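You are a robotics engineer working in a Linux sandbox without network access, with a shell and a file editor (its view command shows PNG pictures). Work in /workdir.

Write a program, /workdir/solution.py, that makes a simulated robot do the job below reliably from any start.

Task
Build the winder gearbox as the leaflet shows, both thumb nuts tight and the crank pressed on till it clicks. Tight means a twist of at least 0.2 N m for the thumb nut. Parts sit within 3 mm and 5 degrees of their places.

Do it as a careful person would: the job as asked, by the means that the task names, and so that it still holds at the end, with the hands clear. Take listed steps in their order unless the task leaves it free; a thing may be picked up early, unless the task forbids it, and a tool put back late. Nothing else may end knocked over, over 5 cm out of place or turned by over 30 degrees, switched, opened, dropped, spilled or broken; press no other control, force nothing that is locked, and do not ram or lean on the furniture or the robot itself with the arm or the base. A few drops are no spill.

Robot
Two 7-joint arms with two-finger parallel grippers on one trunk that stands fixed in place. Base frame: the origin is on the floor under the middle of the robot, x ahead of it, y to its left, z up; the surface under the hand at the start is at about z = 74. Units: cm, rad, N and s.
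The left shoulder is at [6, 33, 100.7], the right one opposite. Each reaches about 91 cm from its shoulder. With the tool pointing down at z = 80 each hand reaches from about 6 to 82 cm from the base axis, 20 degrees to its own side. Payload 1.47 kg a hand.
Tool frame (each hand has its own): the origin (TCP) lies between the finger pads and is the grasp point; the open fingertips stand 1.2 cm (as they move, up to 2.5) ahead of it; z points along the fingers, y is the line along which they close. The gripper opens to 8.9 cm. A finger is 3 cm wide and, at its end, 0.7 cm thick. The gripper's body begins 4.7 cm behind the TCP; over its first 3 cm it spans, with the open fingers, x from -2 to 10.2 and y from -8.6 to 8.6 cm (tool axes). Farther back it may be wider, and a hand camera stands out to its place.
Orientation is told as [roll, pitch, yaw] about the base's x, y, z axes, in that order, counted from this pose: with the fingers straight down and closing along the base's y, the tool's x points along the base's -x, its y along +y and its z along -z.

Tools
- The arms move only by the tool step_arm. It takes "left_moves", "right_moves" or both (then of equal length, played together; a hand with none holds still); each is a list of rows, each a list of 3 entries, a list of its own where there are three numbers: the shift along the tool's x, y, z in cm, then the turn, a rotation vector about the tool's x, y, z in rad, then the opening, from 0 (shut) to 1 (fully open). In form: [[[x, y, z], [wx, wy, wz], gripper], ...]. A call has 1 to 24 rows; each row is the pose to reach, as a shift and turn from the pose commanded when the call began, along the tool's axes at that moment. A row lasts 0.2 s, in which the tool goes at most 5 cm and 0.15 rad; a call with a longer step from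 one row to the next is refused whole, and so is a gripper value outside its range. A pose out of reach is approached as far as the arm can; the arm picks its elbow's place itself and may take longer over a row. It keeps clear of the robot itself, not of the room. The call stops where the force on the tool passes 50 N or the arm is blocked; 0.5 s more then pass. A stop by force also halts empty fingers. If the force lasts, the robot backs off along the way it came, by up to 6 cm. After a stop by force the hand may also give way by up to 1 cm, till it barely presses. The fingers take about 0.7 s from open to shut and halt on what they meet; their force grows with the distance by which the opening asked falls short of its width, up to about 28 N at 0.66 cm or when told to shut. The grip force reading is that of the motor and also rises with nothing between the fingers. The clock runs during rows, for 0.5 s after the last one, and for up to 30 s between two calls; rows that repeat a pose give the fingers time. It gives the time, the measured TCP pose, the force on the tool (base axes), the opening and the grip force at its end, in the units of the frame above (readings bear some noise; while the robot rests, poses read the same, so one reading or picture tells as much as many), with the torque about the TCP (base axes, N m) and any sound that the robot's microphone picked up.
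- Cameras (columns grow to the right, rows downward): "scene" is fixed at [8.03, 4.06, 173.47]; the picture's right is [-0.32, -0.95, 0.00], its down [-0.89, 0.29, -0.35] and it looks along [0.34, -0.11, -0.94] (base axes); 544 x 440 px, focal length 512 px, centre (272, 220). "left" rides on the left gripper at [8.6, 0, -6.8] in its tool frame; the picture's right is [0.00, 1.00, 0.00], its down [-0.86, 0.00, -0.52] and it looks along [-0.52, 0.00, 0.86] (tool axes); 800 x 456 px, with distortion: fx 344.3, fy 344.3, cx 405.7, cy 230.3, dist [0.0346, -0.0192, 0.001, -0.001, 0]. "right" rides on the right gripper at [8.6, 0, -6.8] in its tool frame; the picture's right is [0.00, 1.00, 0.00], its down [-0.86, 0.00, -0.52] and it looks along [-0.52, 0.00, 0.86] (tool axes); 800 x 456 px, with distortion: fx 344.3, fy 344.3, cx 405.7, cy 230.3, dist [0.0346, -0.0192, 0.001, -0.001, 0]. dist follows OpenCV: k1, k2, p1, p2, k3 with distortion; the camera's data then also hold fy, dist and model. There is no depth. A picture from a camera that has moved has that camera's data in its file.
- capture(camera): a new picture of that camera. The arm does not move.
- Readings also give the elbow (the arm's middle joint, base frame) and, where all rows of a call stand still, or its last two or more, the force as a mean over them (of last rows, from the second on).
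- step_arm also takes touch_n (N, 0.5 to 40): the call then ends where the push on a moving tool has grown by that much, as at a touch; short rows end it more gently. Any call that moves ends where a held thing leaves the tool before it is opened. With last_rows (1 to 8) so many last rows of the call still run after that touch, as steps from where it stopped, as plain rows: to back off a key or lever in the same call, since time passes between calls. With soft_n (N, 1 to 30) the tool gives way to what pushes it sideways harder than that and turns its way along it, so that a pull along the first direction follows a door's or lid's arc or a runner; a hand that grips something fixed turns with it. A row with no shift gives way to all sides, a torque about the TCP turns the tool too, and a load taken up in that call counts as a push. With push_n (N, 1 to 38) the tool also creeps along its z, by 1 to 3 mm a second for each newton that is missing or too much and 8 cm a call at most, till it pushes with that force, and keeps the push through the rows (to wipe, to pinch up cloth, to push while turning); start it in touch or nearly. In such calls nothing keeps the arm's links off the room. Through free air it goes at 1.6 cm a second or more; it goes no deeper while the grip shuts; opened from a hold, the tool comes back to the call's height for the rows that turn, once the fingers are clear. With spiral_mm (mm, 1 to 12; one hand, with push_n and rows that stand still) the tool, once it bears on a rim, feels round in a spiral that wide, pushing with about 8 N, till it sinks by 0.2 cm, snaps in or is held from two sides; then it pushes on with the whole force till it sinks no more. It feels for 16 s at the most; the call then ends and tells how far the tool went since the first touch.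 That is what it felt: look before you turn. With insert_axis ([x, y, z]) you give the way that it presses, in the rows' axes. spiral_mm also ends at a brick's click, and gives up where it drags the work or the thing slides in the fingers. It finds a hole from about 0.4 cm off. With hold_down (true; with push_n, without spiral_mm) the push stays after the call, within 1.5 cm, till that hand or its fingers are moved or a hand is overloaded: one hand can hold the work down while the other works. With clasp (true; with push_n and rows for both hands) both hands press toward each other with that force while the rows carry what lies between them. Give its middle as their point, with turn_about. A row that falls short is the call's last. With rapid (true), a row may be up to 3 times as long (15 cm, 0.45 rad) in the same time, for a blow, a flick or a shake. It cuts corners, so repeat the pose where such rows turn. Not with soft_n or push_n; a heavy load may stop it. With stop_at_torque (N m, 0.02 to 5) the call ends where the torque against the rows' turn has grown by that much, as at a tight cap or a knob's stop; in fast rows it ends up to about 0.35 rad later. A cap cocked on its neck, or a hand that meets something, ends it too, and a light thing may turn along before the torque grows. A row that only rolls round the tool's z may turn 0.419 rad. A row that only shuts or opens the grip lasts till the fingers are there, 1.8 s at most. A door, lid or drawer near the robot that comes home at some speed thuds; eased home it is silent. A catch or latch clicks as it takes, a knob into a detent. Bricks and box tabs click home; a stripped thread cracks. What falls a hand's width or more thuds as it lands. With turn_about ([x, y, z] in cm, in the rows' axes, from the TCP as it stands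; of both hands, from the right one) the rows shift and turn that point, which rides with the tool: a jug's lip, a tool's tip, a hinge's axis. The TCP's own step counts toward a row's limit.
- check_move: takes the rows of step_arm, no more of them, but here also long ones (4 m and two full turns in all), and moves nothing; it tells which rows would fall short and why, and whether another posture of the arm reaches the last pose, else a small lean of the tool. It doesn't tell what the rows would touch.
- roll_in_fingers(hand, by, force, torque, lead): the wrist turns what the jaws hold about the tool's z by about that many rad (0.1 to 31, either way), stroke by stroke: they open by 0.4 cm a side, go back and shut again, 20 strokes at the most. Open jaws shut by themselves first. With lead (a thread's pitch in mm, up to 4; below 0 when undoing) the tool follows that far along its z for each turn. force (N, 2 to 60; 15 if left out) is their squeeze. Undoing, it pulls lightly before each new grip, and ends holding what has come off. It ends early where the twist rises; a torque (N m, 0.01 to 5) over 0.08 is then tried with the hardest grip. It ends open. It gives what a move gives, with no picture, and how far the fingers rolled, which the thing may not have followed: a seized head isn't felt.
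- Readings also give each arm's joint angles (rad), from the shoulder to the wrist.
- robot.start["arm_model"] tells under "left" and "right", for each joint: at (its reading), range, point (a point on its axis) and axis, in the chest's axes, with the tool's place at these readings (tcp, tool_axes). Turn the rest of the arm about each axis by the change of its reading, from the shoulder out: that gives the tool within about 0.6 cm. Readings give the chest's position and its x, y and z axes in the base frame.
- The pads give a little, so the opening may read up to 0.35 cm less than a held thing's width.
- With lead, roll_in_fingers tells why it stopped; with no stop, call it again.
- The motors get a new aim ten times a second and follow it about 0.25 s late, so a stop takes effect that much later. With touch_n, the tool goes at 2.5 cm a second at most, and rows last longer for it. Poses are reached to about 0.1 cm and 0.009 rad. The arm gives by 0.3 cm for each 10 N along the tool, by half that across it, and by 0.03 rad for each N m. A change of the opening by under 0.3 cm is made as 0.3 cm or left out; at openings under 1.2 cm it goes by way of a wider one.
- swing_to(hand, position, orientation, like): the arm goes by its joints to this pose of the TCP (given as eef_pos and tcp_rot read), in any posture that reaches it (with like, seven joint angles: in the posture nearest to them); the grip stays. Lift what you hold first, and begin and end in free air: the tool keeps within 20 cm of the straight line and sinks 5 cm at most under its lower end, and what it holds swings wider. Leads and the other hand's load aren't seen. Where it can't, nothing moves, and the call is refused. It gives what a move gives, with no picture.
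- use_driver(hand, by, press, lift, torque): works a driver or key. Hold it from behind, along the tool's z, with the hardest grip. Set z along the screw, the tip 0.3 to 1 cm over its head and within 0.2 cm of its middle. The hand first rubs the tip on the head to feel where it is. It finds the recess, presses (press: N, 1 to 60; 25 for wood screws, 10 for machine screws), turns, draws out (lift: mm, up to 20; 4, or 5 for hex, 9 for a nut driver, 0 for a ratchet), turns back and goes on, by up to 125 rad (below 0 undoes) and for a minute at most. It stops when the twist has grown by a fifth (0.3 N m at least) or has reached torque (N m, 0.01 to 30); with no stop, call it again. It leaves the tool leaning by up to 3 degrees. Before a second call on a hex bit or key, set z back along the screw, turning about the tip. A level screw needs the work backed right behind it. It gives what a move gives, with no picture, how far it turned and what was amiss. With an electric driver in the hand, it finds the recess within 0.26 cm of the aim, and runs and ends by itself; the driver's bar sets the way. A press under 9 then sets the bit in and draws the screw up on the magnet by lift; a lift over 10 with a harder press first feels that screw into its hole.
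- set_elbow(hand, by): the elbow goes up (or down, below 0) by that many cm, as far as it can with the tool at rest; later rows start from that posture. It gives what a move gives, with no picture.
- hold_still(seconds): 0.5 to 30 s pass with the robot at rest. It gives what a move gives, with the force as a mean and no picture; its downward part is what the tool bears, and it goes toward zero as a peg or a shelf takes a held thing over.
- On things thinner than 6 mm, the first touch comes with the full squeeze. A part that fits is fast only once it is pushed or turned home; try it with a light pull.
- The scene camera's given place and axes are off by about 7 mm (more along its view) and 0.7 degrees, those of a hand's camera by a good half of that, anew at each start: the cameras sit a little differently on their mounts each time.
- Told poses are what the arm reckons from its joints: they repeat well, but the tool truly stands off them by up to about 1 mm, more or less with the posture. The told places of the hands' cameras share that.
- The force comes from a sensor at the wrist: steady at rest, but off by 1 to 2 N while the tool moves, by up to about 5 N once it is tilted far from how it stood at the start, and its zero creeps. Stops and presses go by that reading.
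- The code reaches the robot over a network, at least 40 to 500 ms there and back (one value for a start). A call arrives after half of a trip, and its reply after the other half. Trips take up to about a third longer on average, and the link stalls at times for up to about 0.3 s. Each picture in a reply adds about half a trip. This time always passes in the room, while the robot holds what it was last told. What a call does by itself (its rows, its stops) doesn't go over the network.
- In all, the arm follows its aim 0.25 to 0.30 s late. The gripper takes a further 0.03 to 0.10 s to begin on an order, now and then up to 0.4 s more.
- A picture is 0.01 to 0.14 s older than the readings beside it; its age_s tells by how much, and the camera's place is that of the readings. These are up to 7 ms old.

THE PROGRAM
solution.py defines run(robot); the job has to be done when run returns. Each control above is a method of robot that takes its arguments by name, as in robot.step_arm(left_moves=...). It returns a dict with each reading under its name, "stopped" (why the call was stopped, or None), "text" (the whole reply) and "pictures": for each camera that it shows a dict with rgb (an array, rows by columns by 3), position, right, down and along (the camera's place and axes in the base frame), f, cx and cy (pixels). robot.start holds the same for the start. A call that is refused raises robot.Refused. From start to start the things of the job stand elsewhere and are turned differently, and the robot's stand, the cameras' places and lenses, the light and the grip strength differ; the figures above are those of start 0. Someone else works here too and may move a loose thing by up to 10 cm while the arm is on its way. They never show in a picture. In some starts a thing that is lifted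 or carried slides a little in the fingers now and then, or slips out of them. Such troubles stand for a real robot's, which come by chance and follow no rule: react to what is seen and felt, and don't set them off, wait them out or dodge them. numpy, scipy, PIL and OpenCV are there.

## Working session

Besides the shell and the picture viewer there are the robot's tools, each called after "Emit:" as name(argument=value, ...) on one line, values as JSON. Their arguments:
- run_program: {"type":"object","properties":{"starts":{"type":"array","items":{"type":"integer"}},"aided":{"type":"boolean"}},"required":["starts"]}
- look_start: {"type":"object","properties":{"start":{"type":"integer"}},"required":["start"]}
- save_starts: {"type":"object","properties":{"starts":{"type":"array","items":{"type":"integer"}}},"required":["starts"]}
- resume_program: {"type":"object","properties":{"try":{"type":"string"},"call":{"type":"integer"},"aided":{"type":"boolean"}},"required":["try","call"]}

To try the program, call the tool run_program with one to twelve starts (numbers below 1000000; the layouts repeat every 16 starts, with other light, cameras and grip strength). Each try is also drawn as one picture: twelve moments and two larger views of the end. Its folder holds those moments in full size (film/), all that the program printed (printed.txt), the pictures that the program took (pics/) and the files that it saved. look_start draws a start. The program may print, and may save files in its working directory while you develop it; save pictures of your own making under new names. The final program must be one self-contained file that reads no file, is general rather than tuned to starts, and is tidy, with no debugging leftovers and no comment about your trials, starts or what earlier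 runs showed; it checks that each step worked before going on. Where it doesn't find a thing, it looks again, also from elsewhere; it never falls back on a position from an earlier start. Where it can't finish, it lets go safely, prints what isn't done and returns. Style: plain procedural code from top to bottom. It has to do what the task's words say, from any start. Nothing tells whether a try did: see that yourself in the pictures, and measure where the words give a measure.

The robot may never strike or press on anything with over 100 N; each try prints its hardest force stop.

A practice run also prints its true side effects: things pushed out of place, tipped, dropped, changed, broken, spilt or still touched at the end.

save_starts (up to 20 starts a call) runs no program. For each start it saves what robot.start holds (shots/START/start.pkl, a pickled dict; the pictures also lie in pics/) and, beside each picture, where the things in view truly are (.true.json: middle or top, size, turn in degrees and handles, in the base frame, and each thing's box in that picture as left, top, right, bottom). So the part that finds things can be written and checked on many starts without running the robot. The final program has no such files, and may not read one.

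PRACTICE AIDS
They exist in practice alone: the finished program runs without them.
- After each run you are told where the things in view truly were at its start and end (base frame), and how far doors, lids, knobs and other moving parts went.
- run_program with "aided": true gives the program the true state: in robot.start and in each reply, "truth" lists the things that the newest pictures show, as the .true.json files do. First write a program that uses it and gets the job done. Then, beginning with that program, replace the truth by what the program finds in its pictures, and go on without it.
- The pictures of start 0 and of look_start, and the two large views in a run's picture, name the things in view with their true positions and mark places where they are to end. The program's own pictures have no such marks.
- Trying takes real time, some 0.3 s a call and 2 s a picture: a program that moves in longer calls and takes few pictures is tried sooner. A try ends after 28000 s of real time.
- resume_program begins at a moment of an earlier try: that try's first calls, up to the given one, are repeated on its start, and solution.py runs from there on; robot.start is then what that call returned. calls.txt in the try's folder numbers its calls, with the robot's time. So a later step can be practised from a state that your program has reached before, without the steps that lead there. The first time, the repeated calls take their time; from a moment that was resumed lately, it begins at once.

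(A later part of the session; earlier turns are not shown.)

```bash
cd /workdir; grep -E "^PICK|^PUT|^FIT|^HAND|^>>|CHECKPOINT" runs/053_start470/log.txt | cut -c1-170 | sed -n '8,36p'; echo; grep -E "^PICK|^PUT|^FIT|^HAND|^>>|CHECKPOINT|SEARCH" runs/053_start476/log.txt | cut -c1-170 | awk '/CHECKPOINT 6/,/CHECKPOINT 8/'; grep -B3 -A3 "REFUSED" runs/053_start468/log.txt | cut -c1-330 | head -24
```

```text
PICK bearing [ 58.068 -36.469  74.   ] [0. 0. 1.] -0.0 right fit (0, 0, 0.24) 2.5 -1.83 [-0.  0.  0.]
FIT bearing [-3.63  0.    1.5 ] right
CHECKPOINT 3 call 108
PICK spool pinion [88.984 18.067 73.933] [-0. -0.  1.] 0.0 left put down (0, 0, 3.2) 19.2 -0.52 [-0.3  -0.52  0.  ]
PUT DOWN
PICK spool pinion [59. -6. 74.] [0. 0. 1.] -1.047 right fit (0, 0, 3.2) 2.9 2.09 [0. 0. 0.]
FIT spool pinion [3.63 0.   1.4 ] right
CHECKPOINT 4 call 150
PICK double gear [54.219 21.56  74.04 ] [ 0. -0.  1.] 0.0 left put down (0, 0, 4.7) 14.4 -1.83 [0. 0. 0.]
PUT DOWN
PICK double gear [56. 30. 74.] [0. 0. 1.] 0.0 left put down (0, 0, 4.7) 14.2 -1.83 [0. 0. 0.]
PUT DOWN
PICK double gear [74. 33. 74.] [0. 0. 1.] 1.047 left put down (0, 0, 4.7) 15.1 -1.57 [0. 0. 0.]
PUT DOWN
PICK double gear [56. 30. 74.] [0. 0. 1.] 1.571 left put down (0, 0, 4.7) 14.3 -1.57 [0. 0. 0.]
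PUT DOWN
PICK double gear [59. 18. 74.] [0. 0. 1.] 1.571 left put down (0, 0, 4.7) 14.4 -1.83 [0. 0. 0.]
PUT DOWN
>> Trouble: the double gear could not be got upright into a hand.
PICK double gear [74. 33. 74.] [0. 0. 1.] 1.047 left put down (0, 0, 4.7) 15.1 -1.83 [0. 0. 0.]
PUT DOWN
PICK double gear [56. 30. 74.] [0. 0. 1.] 0.0 left put down (0, 0, 4.7) 14.5 -1.83 [0. 0. 0.]
PUT DOWN
PICK double gear [74. 33. 74.] [0. 0. 1.] 1.047 left put down (0, 0, 4.7) 15.1 -1.57 [0. 0. 0.]
PUT DOWN
PICK double gear [56. 30. 74.] [0. 0. 1.] 0.524 left put down (0, 0, 4.7) 14.3 -1.83 [0. 0. 0.]
PUT DOWN
PICK double gear [74. 33. 74.] [0. 0. 1.] 1.571 left put down (0, 0, 4.7) 15.1 -1.57 [0. 0. 0.]
PUT DOWN

CHECKPOINT 6 call 239
SEARCH ['spacer']
PICK spacer [73.018 23.513 74.018] [-0.  0.  1.] -0.0 left put down (0, 0, 2.0) 15.4 -1.83 [-0. -0.  0.]
PUT DOWN
PICK spacer [53. -6. 74.] [0. 0. 1.] -0.524 right fit (0, 0, 2.0) 2.6 2.09 [0. 0. 0.]
FIT spacer [8.26 0.   2.  ] right
CHECKPOINT 7 call 281
>> Trouble: no spacer is to be had.
SEARCH ['spacer']
PICK spacer [59.642 24.206 74.266] [-0.  0.  1.] 0.0 left fit (0, 0, 2.0) 6.5 -1.83 [-0. -0.  0.]
FIT spacer [-8.26  0.    2.  ] left
CHECKPOINT 8 call 390
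     fit crank gear 0.83 [-2.726  0.017 -0.04 ] [0.898 0.    0.44 ] -1.56
     fit crank gear 0.83 [-2.773  0.016  0.013] [0.9   0.    0.435] -1.56
   held now [-2.773  0.016  0.013] [0.9   0.    0.435] -1.56
  swing_to REFUSED it found no way there; nothing moved {'hand': 'right', 'position': array([ 32.423, -22.89 ,  87.7  ]), 'orientation': array([-1.308,  0.   ,  2.641]), 'like': array([-1.278, -0.402,  0.782,  3.078,  1.545,  1.603, -1.225])}
  #243 489s swin r [28.57, -24.31, 90.93] [-0.424, -0.653, 2.45] F [1.1, -0.8, 0.7] Mz 0.08 w 2.29   head pan, tilt: [-0.264, 0.986] q [-0.717 -0.564  0.438  2.765  0.813  1.51   0.12 ]
  swing_to REFUSED it found no way there; nothing moved {'hand': 'right', 'position': array([ 32.423, -22.89 ,  87.7  ]), 'orientation': array([-1.308,  0.   ,  2.641]), 'like': array([-1.278, -0.402,  0.782,  3.078,  1.545,  1.603, -1.225])}
  #244 492s swin r [29.68, -21.8, 88.74] [-1.016, -0.459, 2.784] F [1.0, -1.2, 1.4] Mz 0.15 w 2.29   head pan, tilt: [-0.264, 0.986] q [-0.939 -0.466  0.553  2.923  1.164  1.531 -0.539]
  swing_to REFUSED it found no way there; nothing moved {'hand': 'right', 'position': array([ 32.423, -22.89 ,  87.7  ]), 'orientation': array([-1.308,  0.   ,  2.641]), 'like': array([-1.278, -0.402,  0.782,  3.078,  1.545,  1.603, -1.225])}
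  swing_to REFUSED it found no way there; nothing moved {'hand': 'right', 'position': array([ 30.954, -21.844,  88.156]), 'orientation': array([-1.197, -0.244,  2.762]), 'like': array([-1.108, -0.434,  0.667,  3.   ,  1.354,  1.567, -0.882])}
>> Trouble: swing_to was refused: it found no way there; nothing moved.
  #245 494s step l [39.47, -9.95, 88.11] [0.0, 0.715, 1.075] F [-0.8, -1.8, 0.6] Mz -0.03 w 5.13   head pan, tilt: [-0.264, 0.986] q [ 0.649  0.304  0.038  2.033  0.939  0.906 -2.025]
HAND OVER
```

```bash
cd /workdir; cat runs/0[45]*/log.txt | grep -E "^  #.* swin" | sed -E 's/.* q \[//; s/\]//' | awk '{printf "%.1f\n",$4}' | sort -n | uniq -c | tail -6; grep -h REFUSED runs/0[45]*/log.txt | sed -E "s/.*REFUSED (.{30}).*like': array\(/\1/" | sort | uniq -c | head -20; grep "candidates spacer" runs/053_start476/log.txt | sed -E 's/\[[0-9, ]*\] //' | cut -c1-200 | head -40; grep -n '"rgb"\|"maps"\|maps=' src/*.py work/wrap.py work/dev.py | cut -c1-170 | grep -v "^src/30"
```

```text
    148 2.5
     57 2.6
     52 2.7
     26 2.8
     32 2.9
     12 3.0
      1 it found no way there; nothing[ 0.591,  0.251,  0.073,  2.053,  1.03 ,  0.676, -0.021])}
      1 it found no way there; nothing[ 0.597, -0.147, -0.062,  2.142,  0.856,  0.884,  0.004])}
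      1 it found no way there; nothing[ 0.6  ,  0.198,  0.049,  2.12 ,  1.168,  0.643, -0.326])}
      1 it found no way there; nothing[ 0.6  ,  0.209,  0.051,  2.117,  1.177,  0.644, -0.334])}
      1 it found no way there; nothing[ 0.601,  0.191,  0.049,  2.126,  1.159,  0.637, -0.32 ])}
      1 it found no way there; nothing[ 0.622,  0.256,  0.04 ,  2.097,  1.217,  0.622, -0.376])}
      1 it found no way there; nothing[ 0.622,  0.267,  0.042,  2.092,  1.227,  0.624, -0.383])}
      1 it found no way there; nothing[ 0.624,  0.249,  0.04 ,  2.102,  1.21 ,  0.616, -0.37 ])}
      2 it found no way there; nothing[ 0.633,  0.285,  0.035,  2.085,  1.242,  0.612, -0.401])}
      2 it found no way there; nothing[ 0.633,  0.296,  0.037,  2.08 ,  1.251,  0.614, -0.408])}
      2 it found no way there; nothing[ 0.635,  0.278,  0.036,  2.091,  1.235,  0.605, -0.396])}
      1 it found no way there; nothing[ 0.723,  0.568,  0.011,  1.528, -0.007,  1.046,  2.307])}
      1 it found no way there; nothing[ 1.6  , -0.265, -0.535,  2.645, -0.584,  0.537, -2.125])}
      1 it found no way there; nothing[ 1.605, -0.265, -0.54 ,  2.643, -0.584,  0.54 , -2.123])}
      1 it found no way there; nothing[-1.108, -0.434,  0.667,  3.   ,  1.354,  1.567, -0.882])}
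      3 it found no way there; nothing[-1.278, -0.402,  0.782,  3.078,  1.545,  1.603, -1.225])}
      1 it found no way there; nothing[0.61 , 0.296, 0.064, 1.978, 0.882, 0.729, 0.312])}
      1 it found no way there; nothing[0.647, 0.387, 0.046, 1.828, 0.585, 0.835, 0.977])}
   candidates spacer [(0.77, 73.0, 23.5, 76.8, 1.0), (0.58, 84.4, 7.3, 74.8, -0.0), (0.47, 59.2, 12.3, 74.8, 0.0)]
   candidates spacer [(0.58, 84.4, 7.3, 74.8, -0.0), (0.52, 59.6, -14.0, 74.8, 0.0), (0.47, 59.2, 12.3, 74.8, 0.0)]
   candidates spacer [(0.47, 64.3, -16.0, 77.0, -0.36), (0.46, 62.6, -17.0, 74.8, 0.0), (0.45, 63.4, -6.4, 76.1, -0.11)]
   candidates spacer [(0.51, 58.4, -18.4, 77.7, 0.8), (0.45, 61.6, -17.4, 75.9, 0.43), (0.44, 60.3, -17.2, 75.5, 0.27)]
   candidates spacer [(0.65, 47.4, 13.1, 74.8, -0.0), (0.49, 56.5, -6.5, 74.8, 0.0), (0.49, 59.1, -13.6, 76.0, 0.16)]
   candidates spacer [(0.54, 59.7, -13.8, 74.8, 0.0), (0.53, 58.7, 13.4, 74.8, 0.0), (0.52, 75.1, 25.2, 74.8, 0.0)]
   candidates spacer [(0.59, 60.5, -15.7, 74.8, 0.0), (0.55, 75.0, 25.2, 74.8, 0.0), (0.52, 59.8, -1.1, 74.8, -0.0)]
   candidates spacer [(0.52, 68.0, 22.2, 74.8, 0.0), (0.51, 58.7, 13.4, 74.8, 0.0), (0.5, 59.7, -14.2, 74.8, 0.0)]
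   candidates spacer [(0.67, 90.7, 44.0, 74.8, -0.0), (0.6, 90.6, -27.8, 74.8, 0.0), (0.5, 58.7, 14.0, 74.8, 0.0)]
   candidates spacer [(0.57, 69.0, 28.7, 74.8, -0.0), (0.42, 68.1, 20.7, 74.8, -0.0), (0.41, 69.2, 29.7, 76.7, 1.0)]
   candidates spacer [(0.57, 69.0, 28.7, 74.8, -0.0), (0.42, 68.1, 20.7, 74.8, -0.0), (0.41, 69.2, 29.7, 76.7, 1.0)]
   candidates spacer [(0.56, 68.9, 28.6, 74.8, -0.0), (0.51, 90.5, 51.0, 74.8, -0.0), (0.42, 68.1, 20.7, 74.8, -0.0)]
   candidates spacer [(0.57, 59.7, -14.5, 75.3, 0.08), (0.49, 66.8, 2.7, 75.1, 0.12), (0.47, 85.3, 15.5, 74.8, -0.0)]
   candidates spacer [(0.53, 59.6, -1.7, 75.8, -0.23), (0.45, 62.9, -17.0, 74.8, 0.0), (0.41, 65.2, -11.7, 76.3, -0.05)]
   candidates spacer [(0.44, 60.1, -17.2, 75.3, -0.44), (0.44, 61.6, -16.9, 74.8, 0.0), (0.41, 58.2, -18.5, 77.2, 0.88)]
   candidates spacer [(0.49, 59.2, -14.4, 75.9, 0.08), (0.43, 40.4, 17.3, 74.8, -0.0), (0.43, 50.3, 11.4, 74.8, 0.0)]
   candidates spacer [(0.52, 60.4, -13.9, 75.1, -0.12), (0.51, 59.7, -6.3, 75.2, -0.06), (0.49, 48.3, 15.4, 74.8, -0.0)]
   candidates spacer [(0.51, 62.8, -17.2, 75.5, 0.08), (0.48, 60.6, -14.5, 76.5, 0.1), (0.46, 73.5, -30.6, 76.6, 1.0)]
   candidates spacer [(0.63, 64.6, -16.9, 77.8, 1.0), (0.58, 65.4, -17.9, 76.3, 0.17), (0.55, 58.2, -12.7, 76.7, 0.19)]
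   candidates spacer [(0.52, 59.7, -15.2, 74.8, 0.0), (0.51, 64.7, 20.7, 80.6, 0.85), (0.49, 84.2, 5.9, 74.8, -0.0)]
   candidates spacer [(0.53, 37.9, 11.8, 74.8, 0.0), (0.53, 46.6, 49.3, 74.8, -0.0), (0.49, 67.7, 19.3, 74.8, 0.0)]
   candidates spacer [(0.8, 59.6, 24.2, 77.0, 1.0), (0.78, 82.0, -12.8, 74.8, -0.0), (0.51, 59.5, 4.0, 77.7, 1.0)]
src/35_finding.py:16:    if "white patches" not in view["maps"]:
src/35_finding.py:19:        view["maps"]["white patches"] = ramp(raised, 0.2, 0.5) * ramp(view["maps"]["hsv"][1], 0.36, 0.22)
src/35_finding.py:20:    return view["maps"]["white patches"]
src/55_survey.py:98:    masked = [dict(view, maps=dict(view["maps"], fingers=hidden_mask(view, known))) for view in views]
src/55_survey.py:142:            view["rgb"] *= np.float32(gains)
src/55_survey.py:161:            view.update(pose=view["told"] @ state["correction"][hand], maps={})
```

```bash
cd /workdir && wc -l src/*.py && cat work/final.sh work/rs.sh work/build.sh work/ed.py && cat src/30_views.py
```

```text
    96 src/10_geometry.py
   118 src/20_shapes.py
   240 src/30_views.py
   247 src/35_finding.py
    86 src/40_arm.py
    92 src/45_room.py
   215 src/50_moves.py
   228 src/55_survey.py
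   481 src/60_fetching.py
   292 src/70_fitting.py
  2095 total
#!/bin/bash
cd /workdir; python - <<'PY'
import glob
parts=[open(f).read().strip('\n') for f in sorted(glob.glob('src/*.py'))]
open('solution.py','w').write('\n\n\n'.join(parts)+'\n')
PY
python -c "import ast;ast.parse(open('solution.py').read())"; wc solution.py
#!/bin/bash
# rs.sh script run step last : build for a resume and tell the call number
cd /workdir; sed -i "1s/.*/RESUME=('$2',$3); LAST=$4/" work/$1.py; [ "$2" = none ] && sed -i "1s/.*/RESUME=None; LAST=$4/" work/$1.py; work/build.sh $1; [ "$2" = none ] || grep "CHECKPOINT $3 " runs/$2/log.txt
#!/bin/bash
cd /workdir; for f in src/*.py; do cat $f; echo; echo; done > /tmp/_s.py; cat /tmp/_s.py work/wrap.py work/$1.py > solution.py; python3 -c "import ast;ast.parse(open('/workdir/solution.py').read())"
def sub(f,a,b):
    f='/workdir/src/'+f; s=open(f).read(); assert s.count(a)==1,(f,a,s.count(a)); open(f,'w').write(s.replace(a,b))
def between(f,a,b,new):
    f='/workdir/src/'+f; s=open(f).read(); i=s.index(a); j=s.index(b,i) if b else len(s); open(f,'w').write(s[:i]+new+s[j:])
# ---------------------------------------------------------------------------------------------
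# Pictures, and fitting a shape's outline to their edges
# ---------------------------------------------------------------------------------------------

# Middle and half width of the hue (degrees), and the least saturation.
HUES = {"red": (0, 15, 0.28), "orange": (24, 12, 0.30), "vivid orange": (24, 12, 0.52), "brass": (42, 13, 0.38),
        "yellow": (48, 14, 0.36), "teal": (183, 20, 0.22), "purple": (258, 30, 0.22)}
MAT_COLOUR = np.array([0.72, 1.0, 0.79])


def make_view(picture, correction, balance, tool_pose, width):
    told = frame(picture["position"],
                 Rotation.from_matrix(np.array([picture[k] for k in ("right", "down", "along")]).T).as_matrix())
    rgb = cv2.GaussianBlur(picture["rgb"].astype(np.float32) / 255, (0, 0), 0.6) * np.float32(balance)
    lens = np.array([[picture["f"], 0, picture["cx"]], [0, picture.get("fy", picture["f"]), picture["cy"]], [0, 0, 1]])
    return {"told": told, "pose": told @ correction, "rgb": rgb, "lens": lens,
            "dist": np.array(picture.get("dist", np.zeros(5)), float), "tool": tool_pose, "width": width, "maps": {}}


def colour_balance(views):
    """The gains that undo a camera's cast: they give the green mat, which fills most of the views, its own colour."""
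    colours = np.vstack([view["rgb"][::4, ::4].reshape(-1, 3) for view in views])
    mat = (colours.argmax(1) == 1) & (colours[:, 1] > 1.12 * colours.min(1))
    gains = MAT_COLOUR / np.median(colours[mat], 0) if mat.mean() > 0.1 else np.ones(3)
    return gains / gains.mean()


def project(view, points):
    X = (np.asarray(points, float) - view["pose"][:3, 3]) @ view["pose"][:3, :3]
    depth = np.maximum(X[..., 2], 0.5)
    x, y = X[..., 0] / depth, X[..., 1] / depth
    k1, k2, p1, p2, k3 = view["dist"]
    r2 = np.minimum(x * x + y * y, 2.2)
    gain = 1 + r2 * (k1 + r2 * (k2 + r2 * k3))
    K = view["lens"]
    return np.stack([(x * gain + 2 * p1 * x * y + p2 * (r2 + 2 * x * x)) * K[0, 0] + K[0, 2],
                     (y * gain + p1 * (r2 + 2 * y * y) + 2 * p2 * x * y) * K[1, 1] + K[1, 2]], -1)


def rays(view, pixels):
    x = cv2.undistortPoints(np.array(pixels, float).reshape(-1, 1, 2), view["lens"], view["dist"]).reshape(-1, 2)
    return np.c_[x, np.ones(len(x))] @ view["pose"][:3, :3].T


def on_plane(view, pixels, z):
    eye, d = view["pose"][:3, 3], rays(view, pixels)
    return eye + d * (z - eye[2]) / np.minimum(d[:, 2:], -1e-3)


def in_picture(view, pixels, margin=0):
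    rows, columns = view["rgb"].shape[:2]
    return ((pixels[..., 0] >= margin) & (pixels[..., 0] <= columns - 1 - margin)
            & (pixels[..., 1] >= margin) & (pixels[..., 1] <= rows - 1 - margin))


def sample(image, pixels):
    grid = np.asarray(pixels, np.float32).reshape(len(pixels), -1, 2)
    values = [cv2.remap(image, part[..., 0], part[..., 1], cv2.INTER_LINEAR, borderMode=cv2.BORDER_REPLICATE)
              for part in np.array_split(grid, 1 + len(grid) // 30000)]
    return np.concatenate(values).reshape(pixels.shape[:-1] + image.shape[2:])


def ramp(x, low, high):
    return np.clip((x - low) / (high - low), 0, 1)


def colour_map(view, colour):
    """How well each pixel matches a colour, from 0 to 1."""
    maps = view["maps"]
    if "hsv" not in maps:
        maps["hsv"] = cv2.split(cv2.cvtColor(view["rgb"], cv2.COLOR_RGB2HSV))
    if colour not in maps:
        hue, saturation, value = maps["hsv"]
        if colour in HUES:
            middle, half, least = HUES[colour]
            off = np.abs((hue - middle + 180) % 360 - 180)
            maps[colour] = (ramp(off, half + 4, half - 4) * ramp(saturation, 0.6 * least, 1.4 * least)
                            * ramp(value, 0.03, 0.08))
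        elif colour == "green":
            r, g, b = cv2.split(view["rgb"] + 0.02)
            maps[colour] = ramp(np.log(g / np.maximum(r, b)), 0.04, 0.14)
        elif colour == "grey":
            maps[colour] = 1 - colour_map(view, "green")
        elif colour == "bright":
            maps[colour] = np.log(view["rgb"].mean(2) + 0.04)
        elif colour == "any":
            maps[colour] = np.log(view["rgb"] + 0.1) * 0.7
        elif colour == "dark":
            maps[colour] = -colour_map(view, "bright")
        elif colour == "white":
            maps[colour] = 0.6 * np.log(view["rgb"].min(2) + 0.04) - 0.5 * colour_map(view, "green")
    return maps[colour]


def draw_pieces(mask, view, T, pieces, origin=(0, 0), scale=1.0):
    for piece in pieces:
        pixels = (project(view, apply(T, piece)) - origin) * scale
        hull = cv2.convexHull(np.clip(pixels * 16, -1e6, 1e6).astype(np.int32))
        cv2.fillConvexPoly(mask, hull, 1, cv2.LINE_8, 4)
    return mask


def hidden_mask(view, blockers=()):
    """The pixels behind the hand's own fingers or behind other shapes, given as (pose, pieces)."""
    if "fingers" not in view["maps"]:
        view["maps"]["fingers"] = draw_pieces(np.zeros(view["rgb"].shape[:2], np.uint8), view, view["tool"],
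                                              box_corners(gripper_boxes(view["width"])[:11]))
    mask = view["maps"]["fingers"].copy()
    for T, pieces in blockers:
        draw_pieces(mask, view, T, pieces)
    return cv2.dilate(mask, np.ones((5, 5), np.uint8))


def silhouette(view, T, pieces, covered_by=(), spacing=2.5):
    """Points of the pieces (in their own frame) on their outline in the picture, with outward normals."""
    starts, ends = [], []
    for piece in pieces:
        hull = cv2.convexHull(project(view, apply(T, piece)).astype(np.float32), returnPoints=False).ravel()
        starts.append(piece[hull])
        ends.append(piece[np.roll(hull, -1)])
    starts, ends = np.vstack(starts), np.vstack(ends)
    a, b = project(view, apply(T, starts)), project(view, apply(T, ends))
    length = np.linalg.norm(b - a, axis=1) + 1e-9
    passed = np.cumsum(length)
    marks = np.arange(spacing / 2, passed[-1], max(spacing, passed[-1] / 3000))
    edge = np.searchsorted(passed, marks)
    points = ends[edge] + (starts - ends)[edge] * ((passed[edge] - marks) / length[edge])[:, None]
    normals = ((b - a) / length[:, None])[edge][:, ::-1] * [1, -1]
    if len(pieces) + len(covered_by) > 1:
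        pixels = project(view, apply(T, points))
        low = np.clip(pixels.min(0) - 4, -50, 900)
        size = ((np.clip(pixels.max(0) + 4, low + 1, 950) - low) * 3).astype(int) + 1
        mask = draw_pieces(np.zeros(size[::-1], np.uint8), view, T, list(pieces) + list(covered_by), low, 3)
        free = np.ones(len(points), bool)
        for out in (0.6, 2.0):
            at = np.clip(np.round((pixels + normals * out - low) * 3).astype(int), 0, size - 1)
            free &= mask[at[:, 1], at[:, 0]] == 0
        points, normals = points[free], normals[free]
    return points, normals


def ring_edge(view, T, radius, z, x=0.0, y=0.0, inward=False, spacing=2.0):
    points, normals = silhouette(view, T, [circle(radius, z, x, y, 64)], spacing=spacing)
    return points, -normals if inward else normals


def outline(view, kind, T):
    """The edges that a shape shows, as (points, normals, the colour on their inner side)."""
    if kind == "base":
        points, normals = silhouette(view, T, [SOLE], STUDS + [BLOCK], 10.0)
        upper = points[:, 2] > SOLE_TOP - 0.01
        return ([ring_edge(view, T, 0.49, DOT_TOP, x, DOT_SIDE) + (colour,) for colour, x in DOTS.items()]
                + [silhouette(view, T, [BLOCK], STUDS, 8.0) + ("dark",), (points[upper], normals[upper], "grey")])
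    height = PIECES[kind][0][:, 2].max()
    face = height if apply(inverse(T), view["pose"][:3, 3])[2] > height / 2 else 0.0
    if kind == "bearing":
        seal = abs(face - 0.015)
        return [ring_edge(view, T, 1.11, seal) + ("red",), ring_edge(view, T, 0.7, seal, inward=True) + ("red",)]
    if kind == "thumb nut":
        return [silhouette(view, T, PIECES[kind], spacing=3.5) + ("any",),
                ring_edge(view, T, 0.43, face, inward=True, spacing=1.5) + ("bright",)]
    if kind == "spacer":
        points, normals = silhouette(view, T, PIECES[kind])
        beyond = np.abs(points[:, 2] - face) > 0.01
        return [(points[beyond], normals[beyond], "any"), ring_edge(view, T, 0.8, face) + ("any",),
                ring_edge(view, T, 0.43, face, inward=True) + ("any",)]
    if kind == "crank":
        hub, arm, handle = PIECES[kind]
        return [silhouette(view, T, [hub, arm], [handle]) + ("vivid orange",),
                silhouette(view, T, [handle], [hub, arm]) + ("dark",)]
    if kind == "plate":
        holes = [(1.35, x) for x in DOTS.values()] + [(0.46, side * STUD_PITCH) for side in (-1, 1)]
        return ([silhouette(view, T, PIECES[kind], spacing=6.0) + ("any",)]
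                + [ring_edge(view, T, radius, height, x, spacing=5.0) + ("any",) for radius, x in holes])
    return [silhouette(view, T, PIECES[kind], spacing=2.0) + ("vivid orange" if kind == "crank gear" else COLOUR[kind],)]


def find_edges(view, pixels, normals, colour, reach):
    """Along each normal: the offset at which the colour ends, and whether it does end there."""
    steps = np.arange(-reach - 3, reach + 3.1, 0.5)
    line = pixels[:, None] + normals[:, None] * steps[:, None]
    profile = sample(colour_map(view, colour), line)
    drop = profile[:, 4:-8] - profile[:, 8:-4]
    if colour == "any":
        drop = np.linalg.norm(drop, axis=2)
    best = np.argmax(drop * np.exp(-0.5 * (steps[6:-6] / reach) ** 2), 1)
    rows = np.arange(len(pixels))
    found = drop[rows, best] > (0.25 if colour in HUES else 0.10)
    window = sample(view["rgb"], line)[rows[:, None], best[:, None] + 6 + np.arange(-4, 5)]
    change = np.einsum("nkc,nc->nk", np.diff(window, axis=1), window[:, -1] - window[:, 0])
    weight = np.maximum(change, 0) ** 2 + 1e-12
    return steps[best + 6] + weight @ np.arange(-1.75, 2, 0.5) / weight.sum(1), found


def match_outline(view, kind, T, hidden, reach):
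    """The outline's visible points, their normals, the edge pixels found for them and which were found."""
    matches = [(np.zeros((0, 3)), np.zeros((0, 2)), np.zeros((0, 2)), np.zeros(0, bool))]
    for points, normals, colour in outline(view, kind, T):
        pixels = project(view, apply(T, points))
        seen = in_picture(view, pixels, 4)
        seen[seen] = hidden[pixels[seen, 1].astype(int), pixels[seen, 0].astype(int)] == 0
        if seen.any():
            offset, found = find_edges(view, pixels[seen], normals[seen], colour, reach)
            matches.append((points[seen], normals[seen], pixels[seen] + normals[seen] * offset[:, None], found))
    return [np.concatenate(column) for column in zip(*matches)]


def fit_pose(views, kind, T, doubt, reaches=(8, 4, 2, 2), axes=None, pivot=None, blockers=()):
    """Moves a shape onto its edges in the views. doubt: how far the pose may be off, as shifts along and
    turns about the axes. Returns the pose, the share of the outline that fits and its count of points."""
    axes = T[:3, :3] if axes is None else axes
    pivot = apply(T, PIECES[kind][0].mean(0) if kind in PIECES else np.zeros(3)) if pivot is None else pivot
    doubt = np.maximum(np.array(doubt, float), 1e-6)
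    hidden = [hidden_mask(view, blockers) for view in views]

    def moved(d):
        return shifted(turned(T, turn(axes @ d[3:]), pivot), axes @ d[:3])

    def misses(d, matches):
        pose = moved(d)
        return np.concatenate([((project(view, apply(pose, points)) - edges) * normals).sum(1)
                               for view, (points, normals, edges, _) in zip(views, matches)])

    d = np.zeros(6)
    for reach in reaches:
        matches = [match_outline(view, kind, moved(d), mask, reach) for view, mask in zip(views, hidden)]
        found = np.concatenate([m[3] for m in matches])
        if found.sum() < 8:
            return T, 0.0, len(found)
        miss = misses(d, matches)
        J = np.stack([misses(d + 1e-4 * e, matches) - miss for e in np.eye(6)], 1) / 1e-4
        step = np.zeros(6)
        for scale in (reach, reach / 2, reach / 4, reach / 4):
            weight = found / (1 + ((miss + J @ step) / max(scale, 0.5)) ** 2) ** 2
            step = -np.linalg.solve(J.T @ (J * weight[:, None]) + np.diag(doubt ** -2),
                                    J.T @ (weight * miss) + d / doubt ** 2)
        d = d + step
    return moved(d), np.mean(found & (np.abs(misses(d, matches)) < 1.0)), len(found)
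```

```bash
cd /workdir && cat src/10_geometry.py src/20_shapes.py
```

```text
"""Builds the winder gearbox: bearings, gears, spacers, plate, thumb nuts and crank."""
import itertools
import re

import cv2
import numpy as np
from scipy.optimize import least_squares
from scipy.spatial.transform import Rotation

# ---------------------------------------------------------------------------------------------
# Frames (4 x 4 matrices; cm and rad)
# ---------------------------------------------------------------------------------------------

UP = np.array([0.0, 0.0, 1.0])
FINGERS_DOWN = np.diag([-1.0, 1.0, -1.0])


def unit(v):
    return np.asarray(v, float) / max(np.linalg.norm(v), 1e-9)


def wrap(angle):
    return (angle + np.pi) % (2 * np.pi) - np.pi


def cross(a, b):
    return np.array([a[1] * b[2] - a[2] * b[1], a[2] * b[0] - a[0] * b[2], a[0] * b[1] - a[1] * b[0]])


def turn(rotvec):
    return cv2.Rodrigues(np.asarray(rotvec, float))[0]


def rotvec_of(R):
    return Rotation.from_matrix(R).as_rotvec()


def turn_between(a, b):
    """The shortest rotation that takes the unit vector a to the unit vector b."""
    axis = cross(a, b)
    if np.linalg.norm(axis) < 1e-9 and a @ b < 0:
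        return turn(np.pi * unit(cross(a, [0.6, 0.8, 0.1])))
    return turn(unit(axis) * np.arctan2(np.linalg.norm(axis), a @ b))


def angle_between(a, b):
    return np.arctan2(np.linalg.norm(cross(a, b)), a @ b)


def heading(v):
    return np.arctan2(v[1], v[0])


def level(angle):
    return np.array([np.cos(angle), np.sin(angle), 0.0])


def frame(place=(0, 0, 0), axes=None):
    T = np.eye(4)
    T[:3, 3] = place
    if axes is not None:
        T[:3, :3] = axes
    return T


def inverse(T):
    return frame(-T[:3, :3].T @ T[:3, 3], T[:3, :3].T)


def apply(T, points):
    return np.asarray(points, float) @ T[:3, :3].T + T[:3, 3]


def shifted(T, by):
    return frame(T[:3, 3] + by, T[:3, :3])


def turned(T, R, pivot):
    return frame(pivot + R @ (T[:3, 3] - pivot), R @ T[:3, :3])


def mean_pose(poses):
    poses = np.array(poses)
    return frame(poses[:, :3, 3].mean(0), Rotation.from_matrix(poses[:, :3, :3]).mean().as_matrix())


def tool_axes(yaw, lean=(0, 0, 0)):
    """Fingers down and turned by yaw, then leaned by a level rotation vector."""
    return turn(lean) @ turn(UP * yaw) @ FINGERS_DOWN


def yaw_and_lean(axes):
    lean = turn_between(UP, -axes[:, 2])
    return heading((lean.T @ axes @ FINGERS_DOWN)[:, 0]), rotvec_of(lean)


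# ---------------------------------------------------------------------------------------------
# The parts. Each has its origin in the middle of its underside and its axis along z.
# ---------------------------------------------------------------------------------------------

TABLE_Z = 74.0
SEAT_PITCH, STUD_PITCH = 3.63, 8.26
SOLE_TOP, BLOCK_TOP, STUD_TOP = 1.0, 2.0, 7.5
DOT_SIDE, DOT_TOP = -3.33, 1.03
GEARS = ("spool pinion", "double gear", "crank gear")
DISCS = ("bearing", "thumb nut")


def circle(radius, z, x=0.0, y=0.0, count=32):
    a = np.arange(count) * 2 * np.pi / count
    return np.c_[x + radius * np.cos(a), y + radius * np.sin(a), np.full(count, z)]


def drum(radius, z0, z1, x=0.0, bevel=0.0):
    rings = [circle(radius, z0 + bevel, x), circle(radius, z1 - bevel, x)]
    if bevel:
        rings += [circle(radius - bevel, z0, x), circle(radius - bevel, z1, x)]
    return np.vstack(rings)


def slab(length, width, corner, z0, z1):
    return np.vstack([circle(corner, z, sx * (length / 2 - corner), sy * (width / 2 - corner), 20)
                      for z in (z0, z1) for sx in (-1, 1) for sy in (-1, 1)])


def wheel(count, tip, z0, z1):
    """A disc and its teeth, which run to a ridge at both ends."""
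    root = tip - 0.45
    tooth = [(r, side * half, z) for r, half in ((root - 0.05, 0.19), (tip - 0.2, 0.15), (tip, 0.08))
             for side in (-1, 1) for z in (z0 + 0.15, z1 - 0.15)]
    tooth += [(r, 0.0, z) for r in (root, tip) for z in (z0, z1)]
    return [drum(root, z0, z1)] + [np.array(tooth) @ turn(UP * 2 * np.pi * k / count).T for k in range(count)]


def knurled(count, tip, height):
    rib = np.array([(r, side * half, z) for r, half in ((tip - 0.13, 0.14), (tip, 0.05))
                    for side in (-1, 1) for z in (0, height)])
    return [drum(tip - 0.09, 0, height)] + [rib @ turn(UP * 2 * np.pi * k / count).T for k in range(count)]


def shaft(length):
    return [drum(0.485, 0, length, bevel=0.1), drum(0.7, 0.9, 4.55)]


# Convex pieces whose union is the part.
PIECES = {
    "bearing": [drum(1.3, 0, 0.8)],
    "thumb nut": knurled(20, 1.4, 1.2),
    "spacer": [drum(0.8, 0, 4.0)],
    "spool pinion": shaft(6.05) + wheel(12, 1.38, 1.2, 2.2),
    "double gear": shaft(6.05) + wheel(24, 2.6, 1.2, 2.2) + wheel(12, 1.38, 2.1, 3.6),
    "crank gear": shaft(7.9) + wheel(24, 2.6, 2.45, 3.45),
    "plate": [slab(18.8, 4.4, 1.0, 0, 0.9)],
    "crank": [drum(1.0, 0, 1.35, bevel=0.04),
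              np.vstack([drum(radius, 1.24, 1.98, x, bevel=0.04) for radius, x in ((1.0, 0), (0.8, 4.2))]),
              drum(0.73, 1.8, 4.6, 4.2, bevel=0.12)],
}
# The same with smooth wheels.
BULK = dict(PIECES, **{"thumb nut": [drum(1.38, 0, 1.2)],
                       "spool pinion": shaft(6.05) + [drum(1.33, 1.2, 2.2)],
                       "double gear": shaft(6.05) + [drum(2.55, 1.2, 2.2), drum(1.33, 2.2, 3.6)],
                       "crank gear": shaft(7.9) + [drum(2.55, 2.45, 3.45)]})
COLOUR = {"bearing": "red", "thumb nut": "brass", "spacer": "white", "spool pinion": "yellow",
          "double gear": "teal", "crank gear": "orange", "plate": "purple", "crank": "orange"}
TEETH = {"thumb nut": 20, "spool pinion": 12, "double gear": 12, "crank gear": 24}

# The base's x runs from its CRANK end to its SPOOL end, its coloured dots lie toward -y.
SOLE = slab(21.95, 8.93, 0.5, 0, SOLE_TOP)
BLOCK = slab(18.8, 4.4, 1.0, SOLE_TOP, BLOCK_TOP)
STUDS = [drum(0.42, BLOCK_TOP, STUD_TOP, side * STUD_PITCH) for side in (-1, 1)]
DOTS = {"orange": -SEAT_PITCH, "teal": 0.0, "yellow": SEAT_PITCH}


def body_of(kind):
    return np.vstack(BULK[kind])


def filling_of(kind):
    """Points throughout a part."""
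    return np.vstack([np.linspace(piece[::3], piece.mean(0), 5, endpoint=False).reshape(-1, 3) for piece in BULK[kind]])


def height_of(kind):
    return body_of(kind)[:, 2].max()


CAMERA = np.array([8.6, 0.0, -6.8, 1.0])


def fingertip(width):
    """How far the fingertips stand ahead of the TCP at this opening."""
    return np.sqrt(5.5 ** 2 - (width / 2 - 0.93) ** 2) - 2.99


def gripper_boxes(width):
    """The gripper as boxes (lowest corner, highest corner) in the tool frame, fingers first."""
    tip, y = fingertip(width), width / 2
    half = [((-1.5, y, tip - 4.1), (1.5, y + 0.7, tip)),
            ((-0.8, y, tip - 4.2), (0.8, y + 1.3, tip - 1.0)),
            ((-1.5, y + 0.1, -5.0), (1.5, y + 1.8, tip - 4.0)),
            ((-0.8, y + 1.0, -7.0), (0.8, y + 3.4, tip - 5.0)),
            ((-0.8, y + 2.0, -8.5), (0.8, min(y + 5.1, 8.7), tip - 6.2))]
    mirrored = [((lo[0], -hi[1], lo[2]), (hi[0], -lo[1], hi[2])) for lo, hi in half]
    body = [((-2.6, -5.2, -8.0), (2.6, 5.2, -4.7)), ((-3.9, -5.2, -17.0), (3.9, 5.2, -8.0)),
            ((-5.9, -1.8, -12.4), (-3.0, 1.8, -8.0)), ((7.0, -1.4, -10.2), (10.6, 1.4, -6.4)),
            ((3.0, -0.6, -13.0), (8.0, 0.6, -9.0))]
    return np.array(half + mirrored + body, float)


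def box_corners(boxes):
    pick = np.array([(i, j, k) for i in (0, 1) for j in (0, 1) for k in (0, 1)])
    return boxes[:, pick, np.arange(3)]
```

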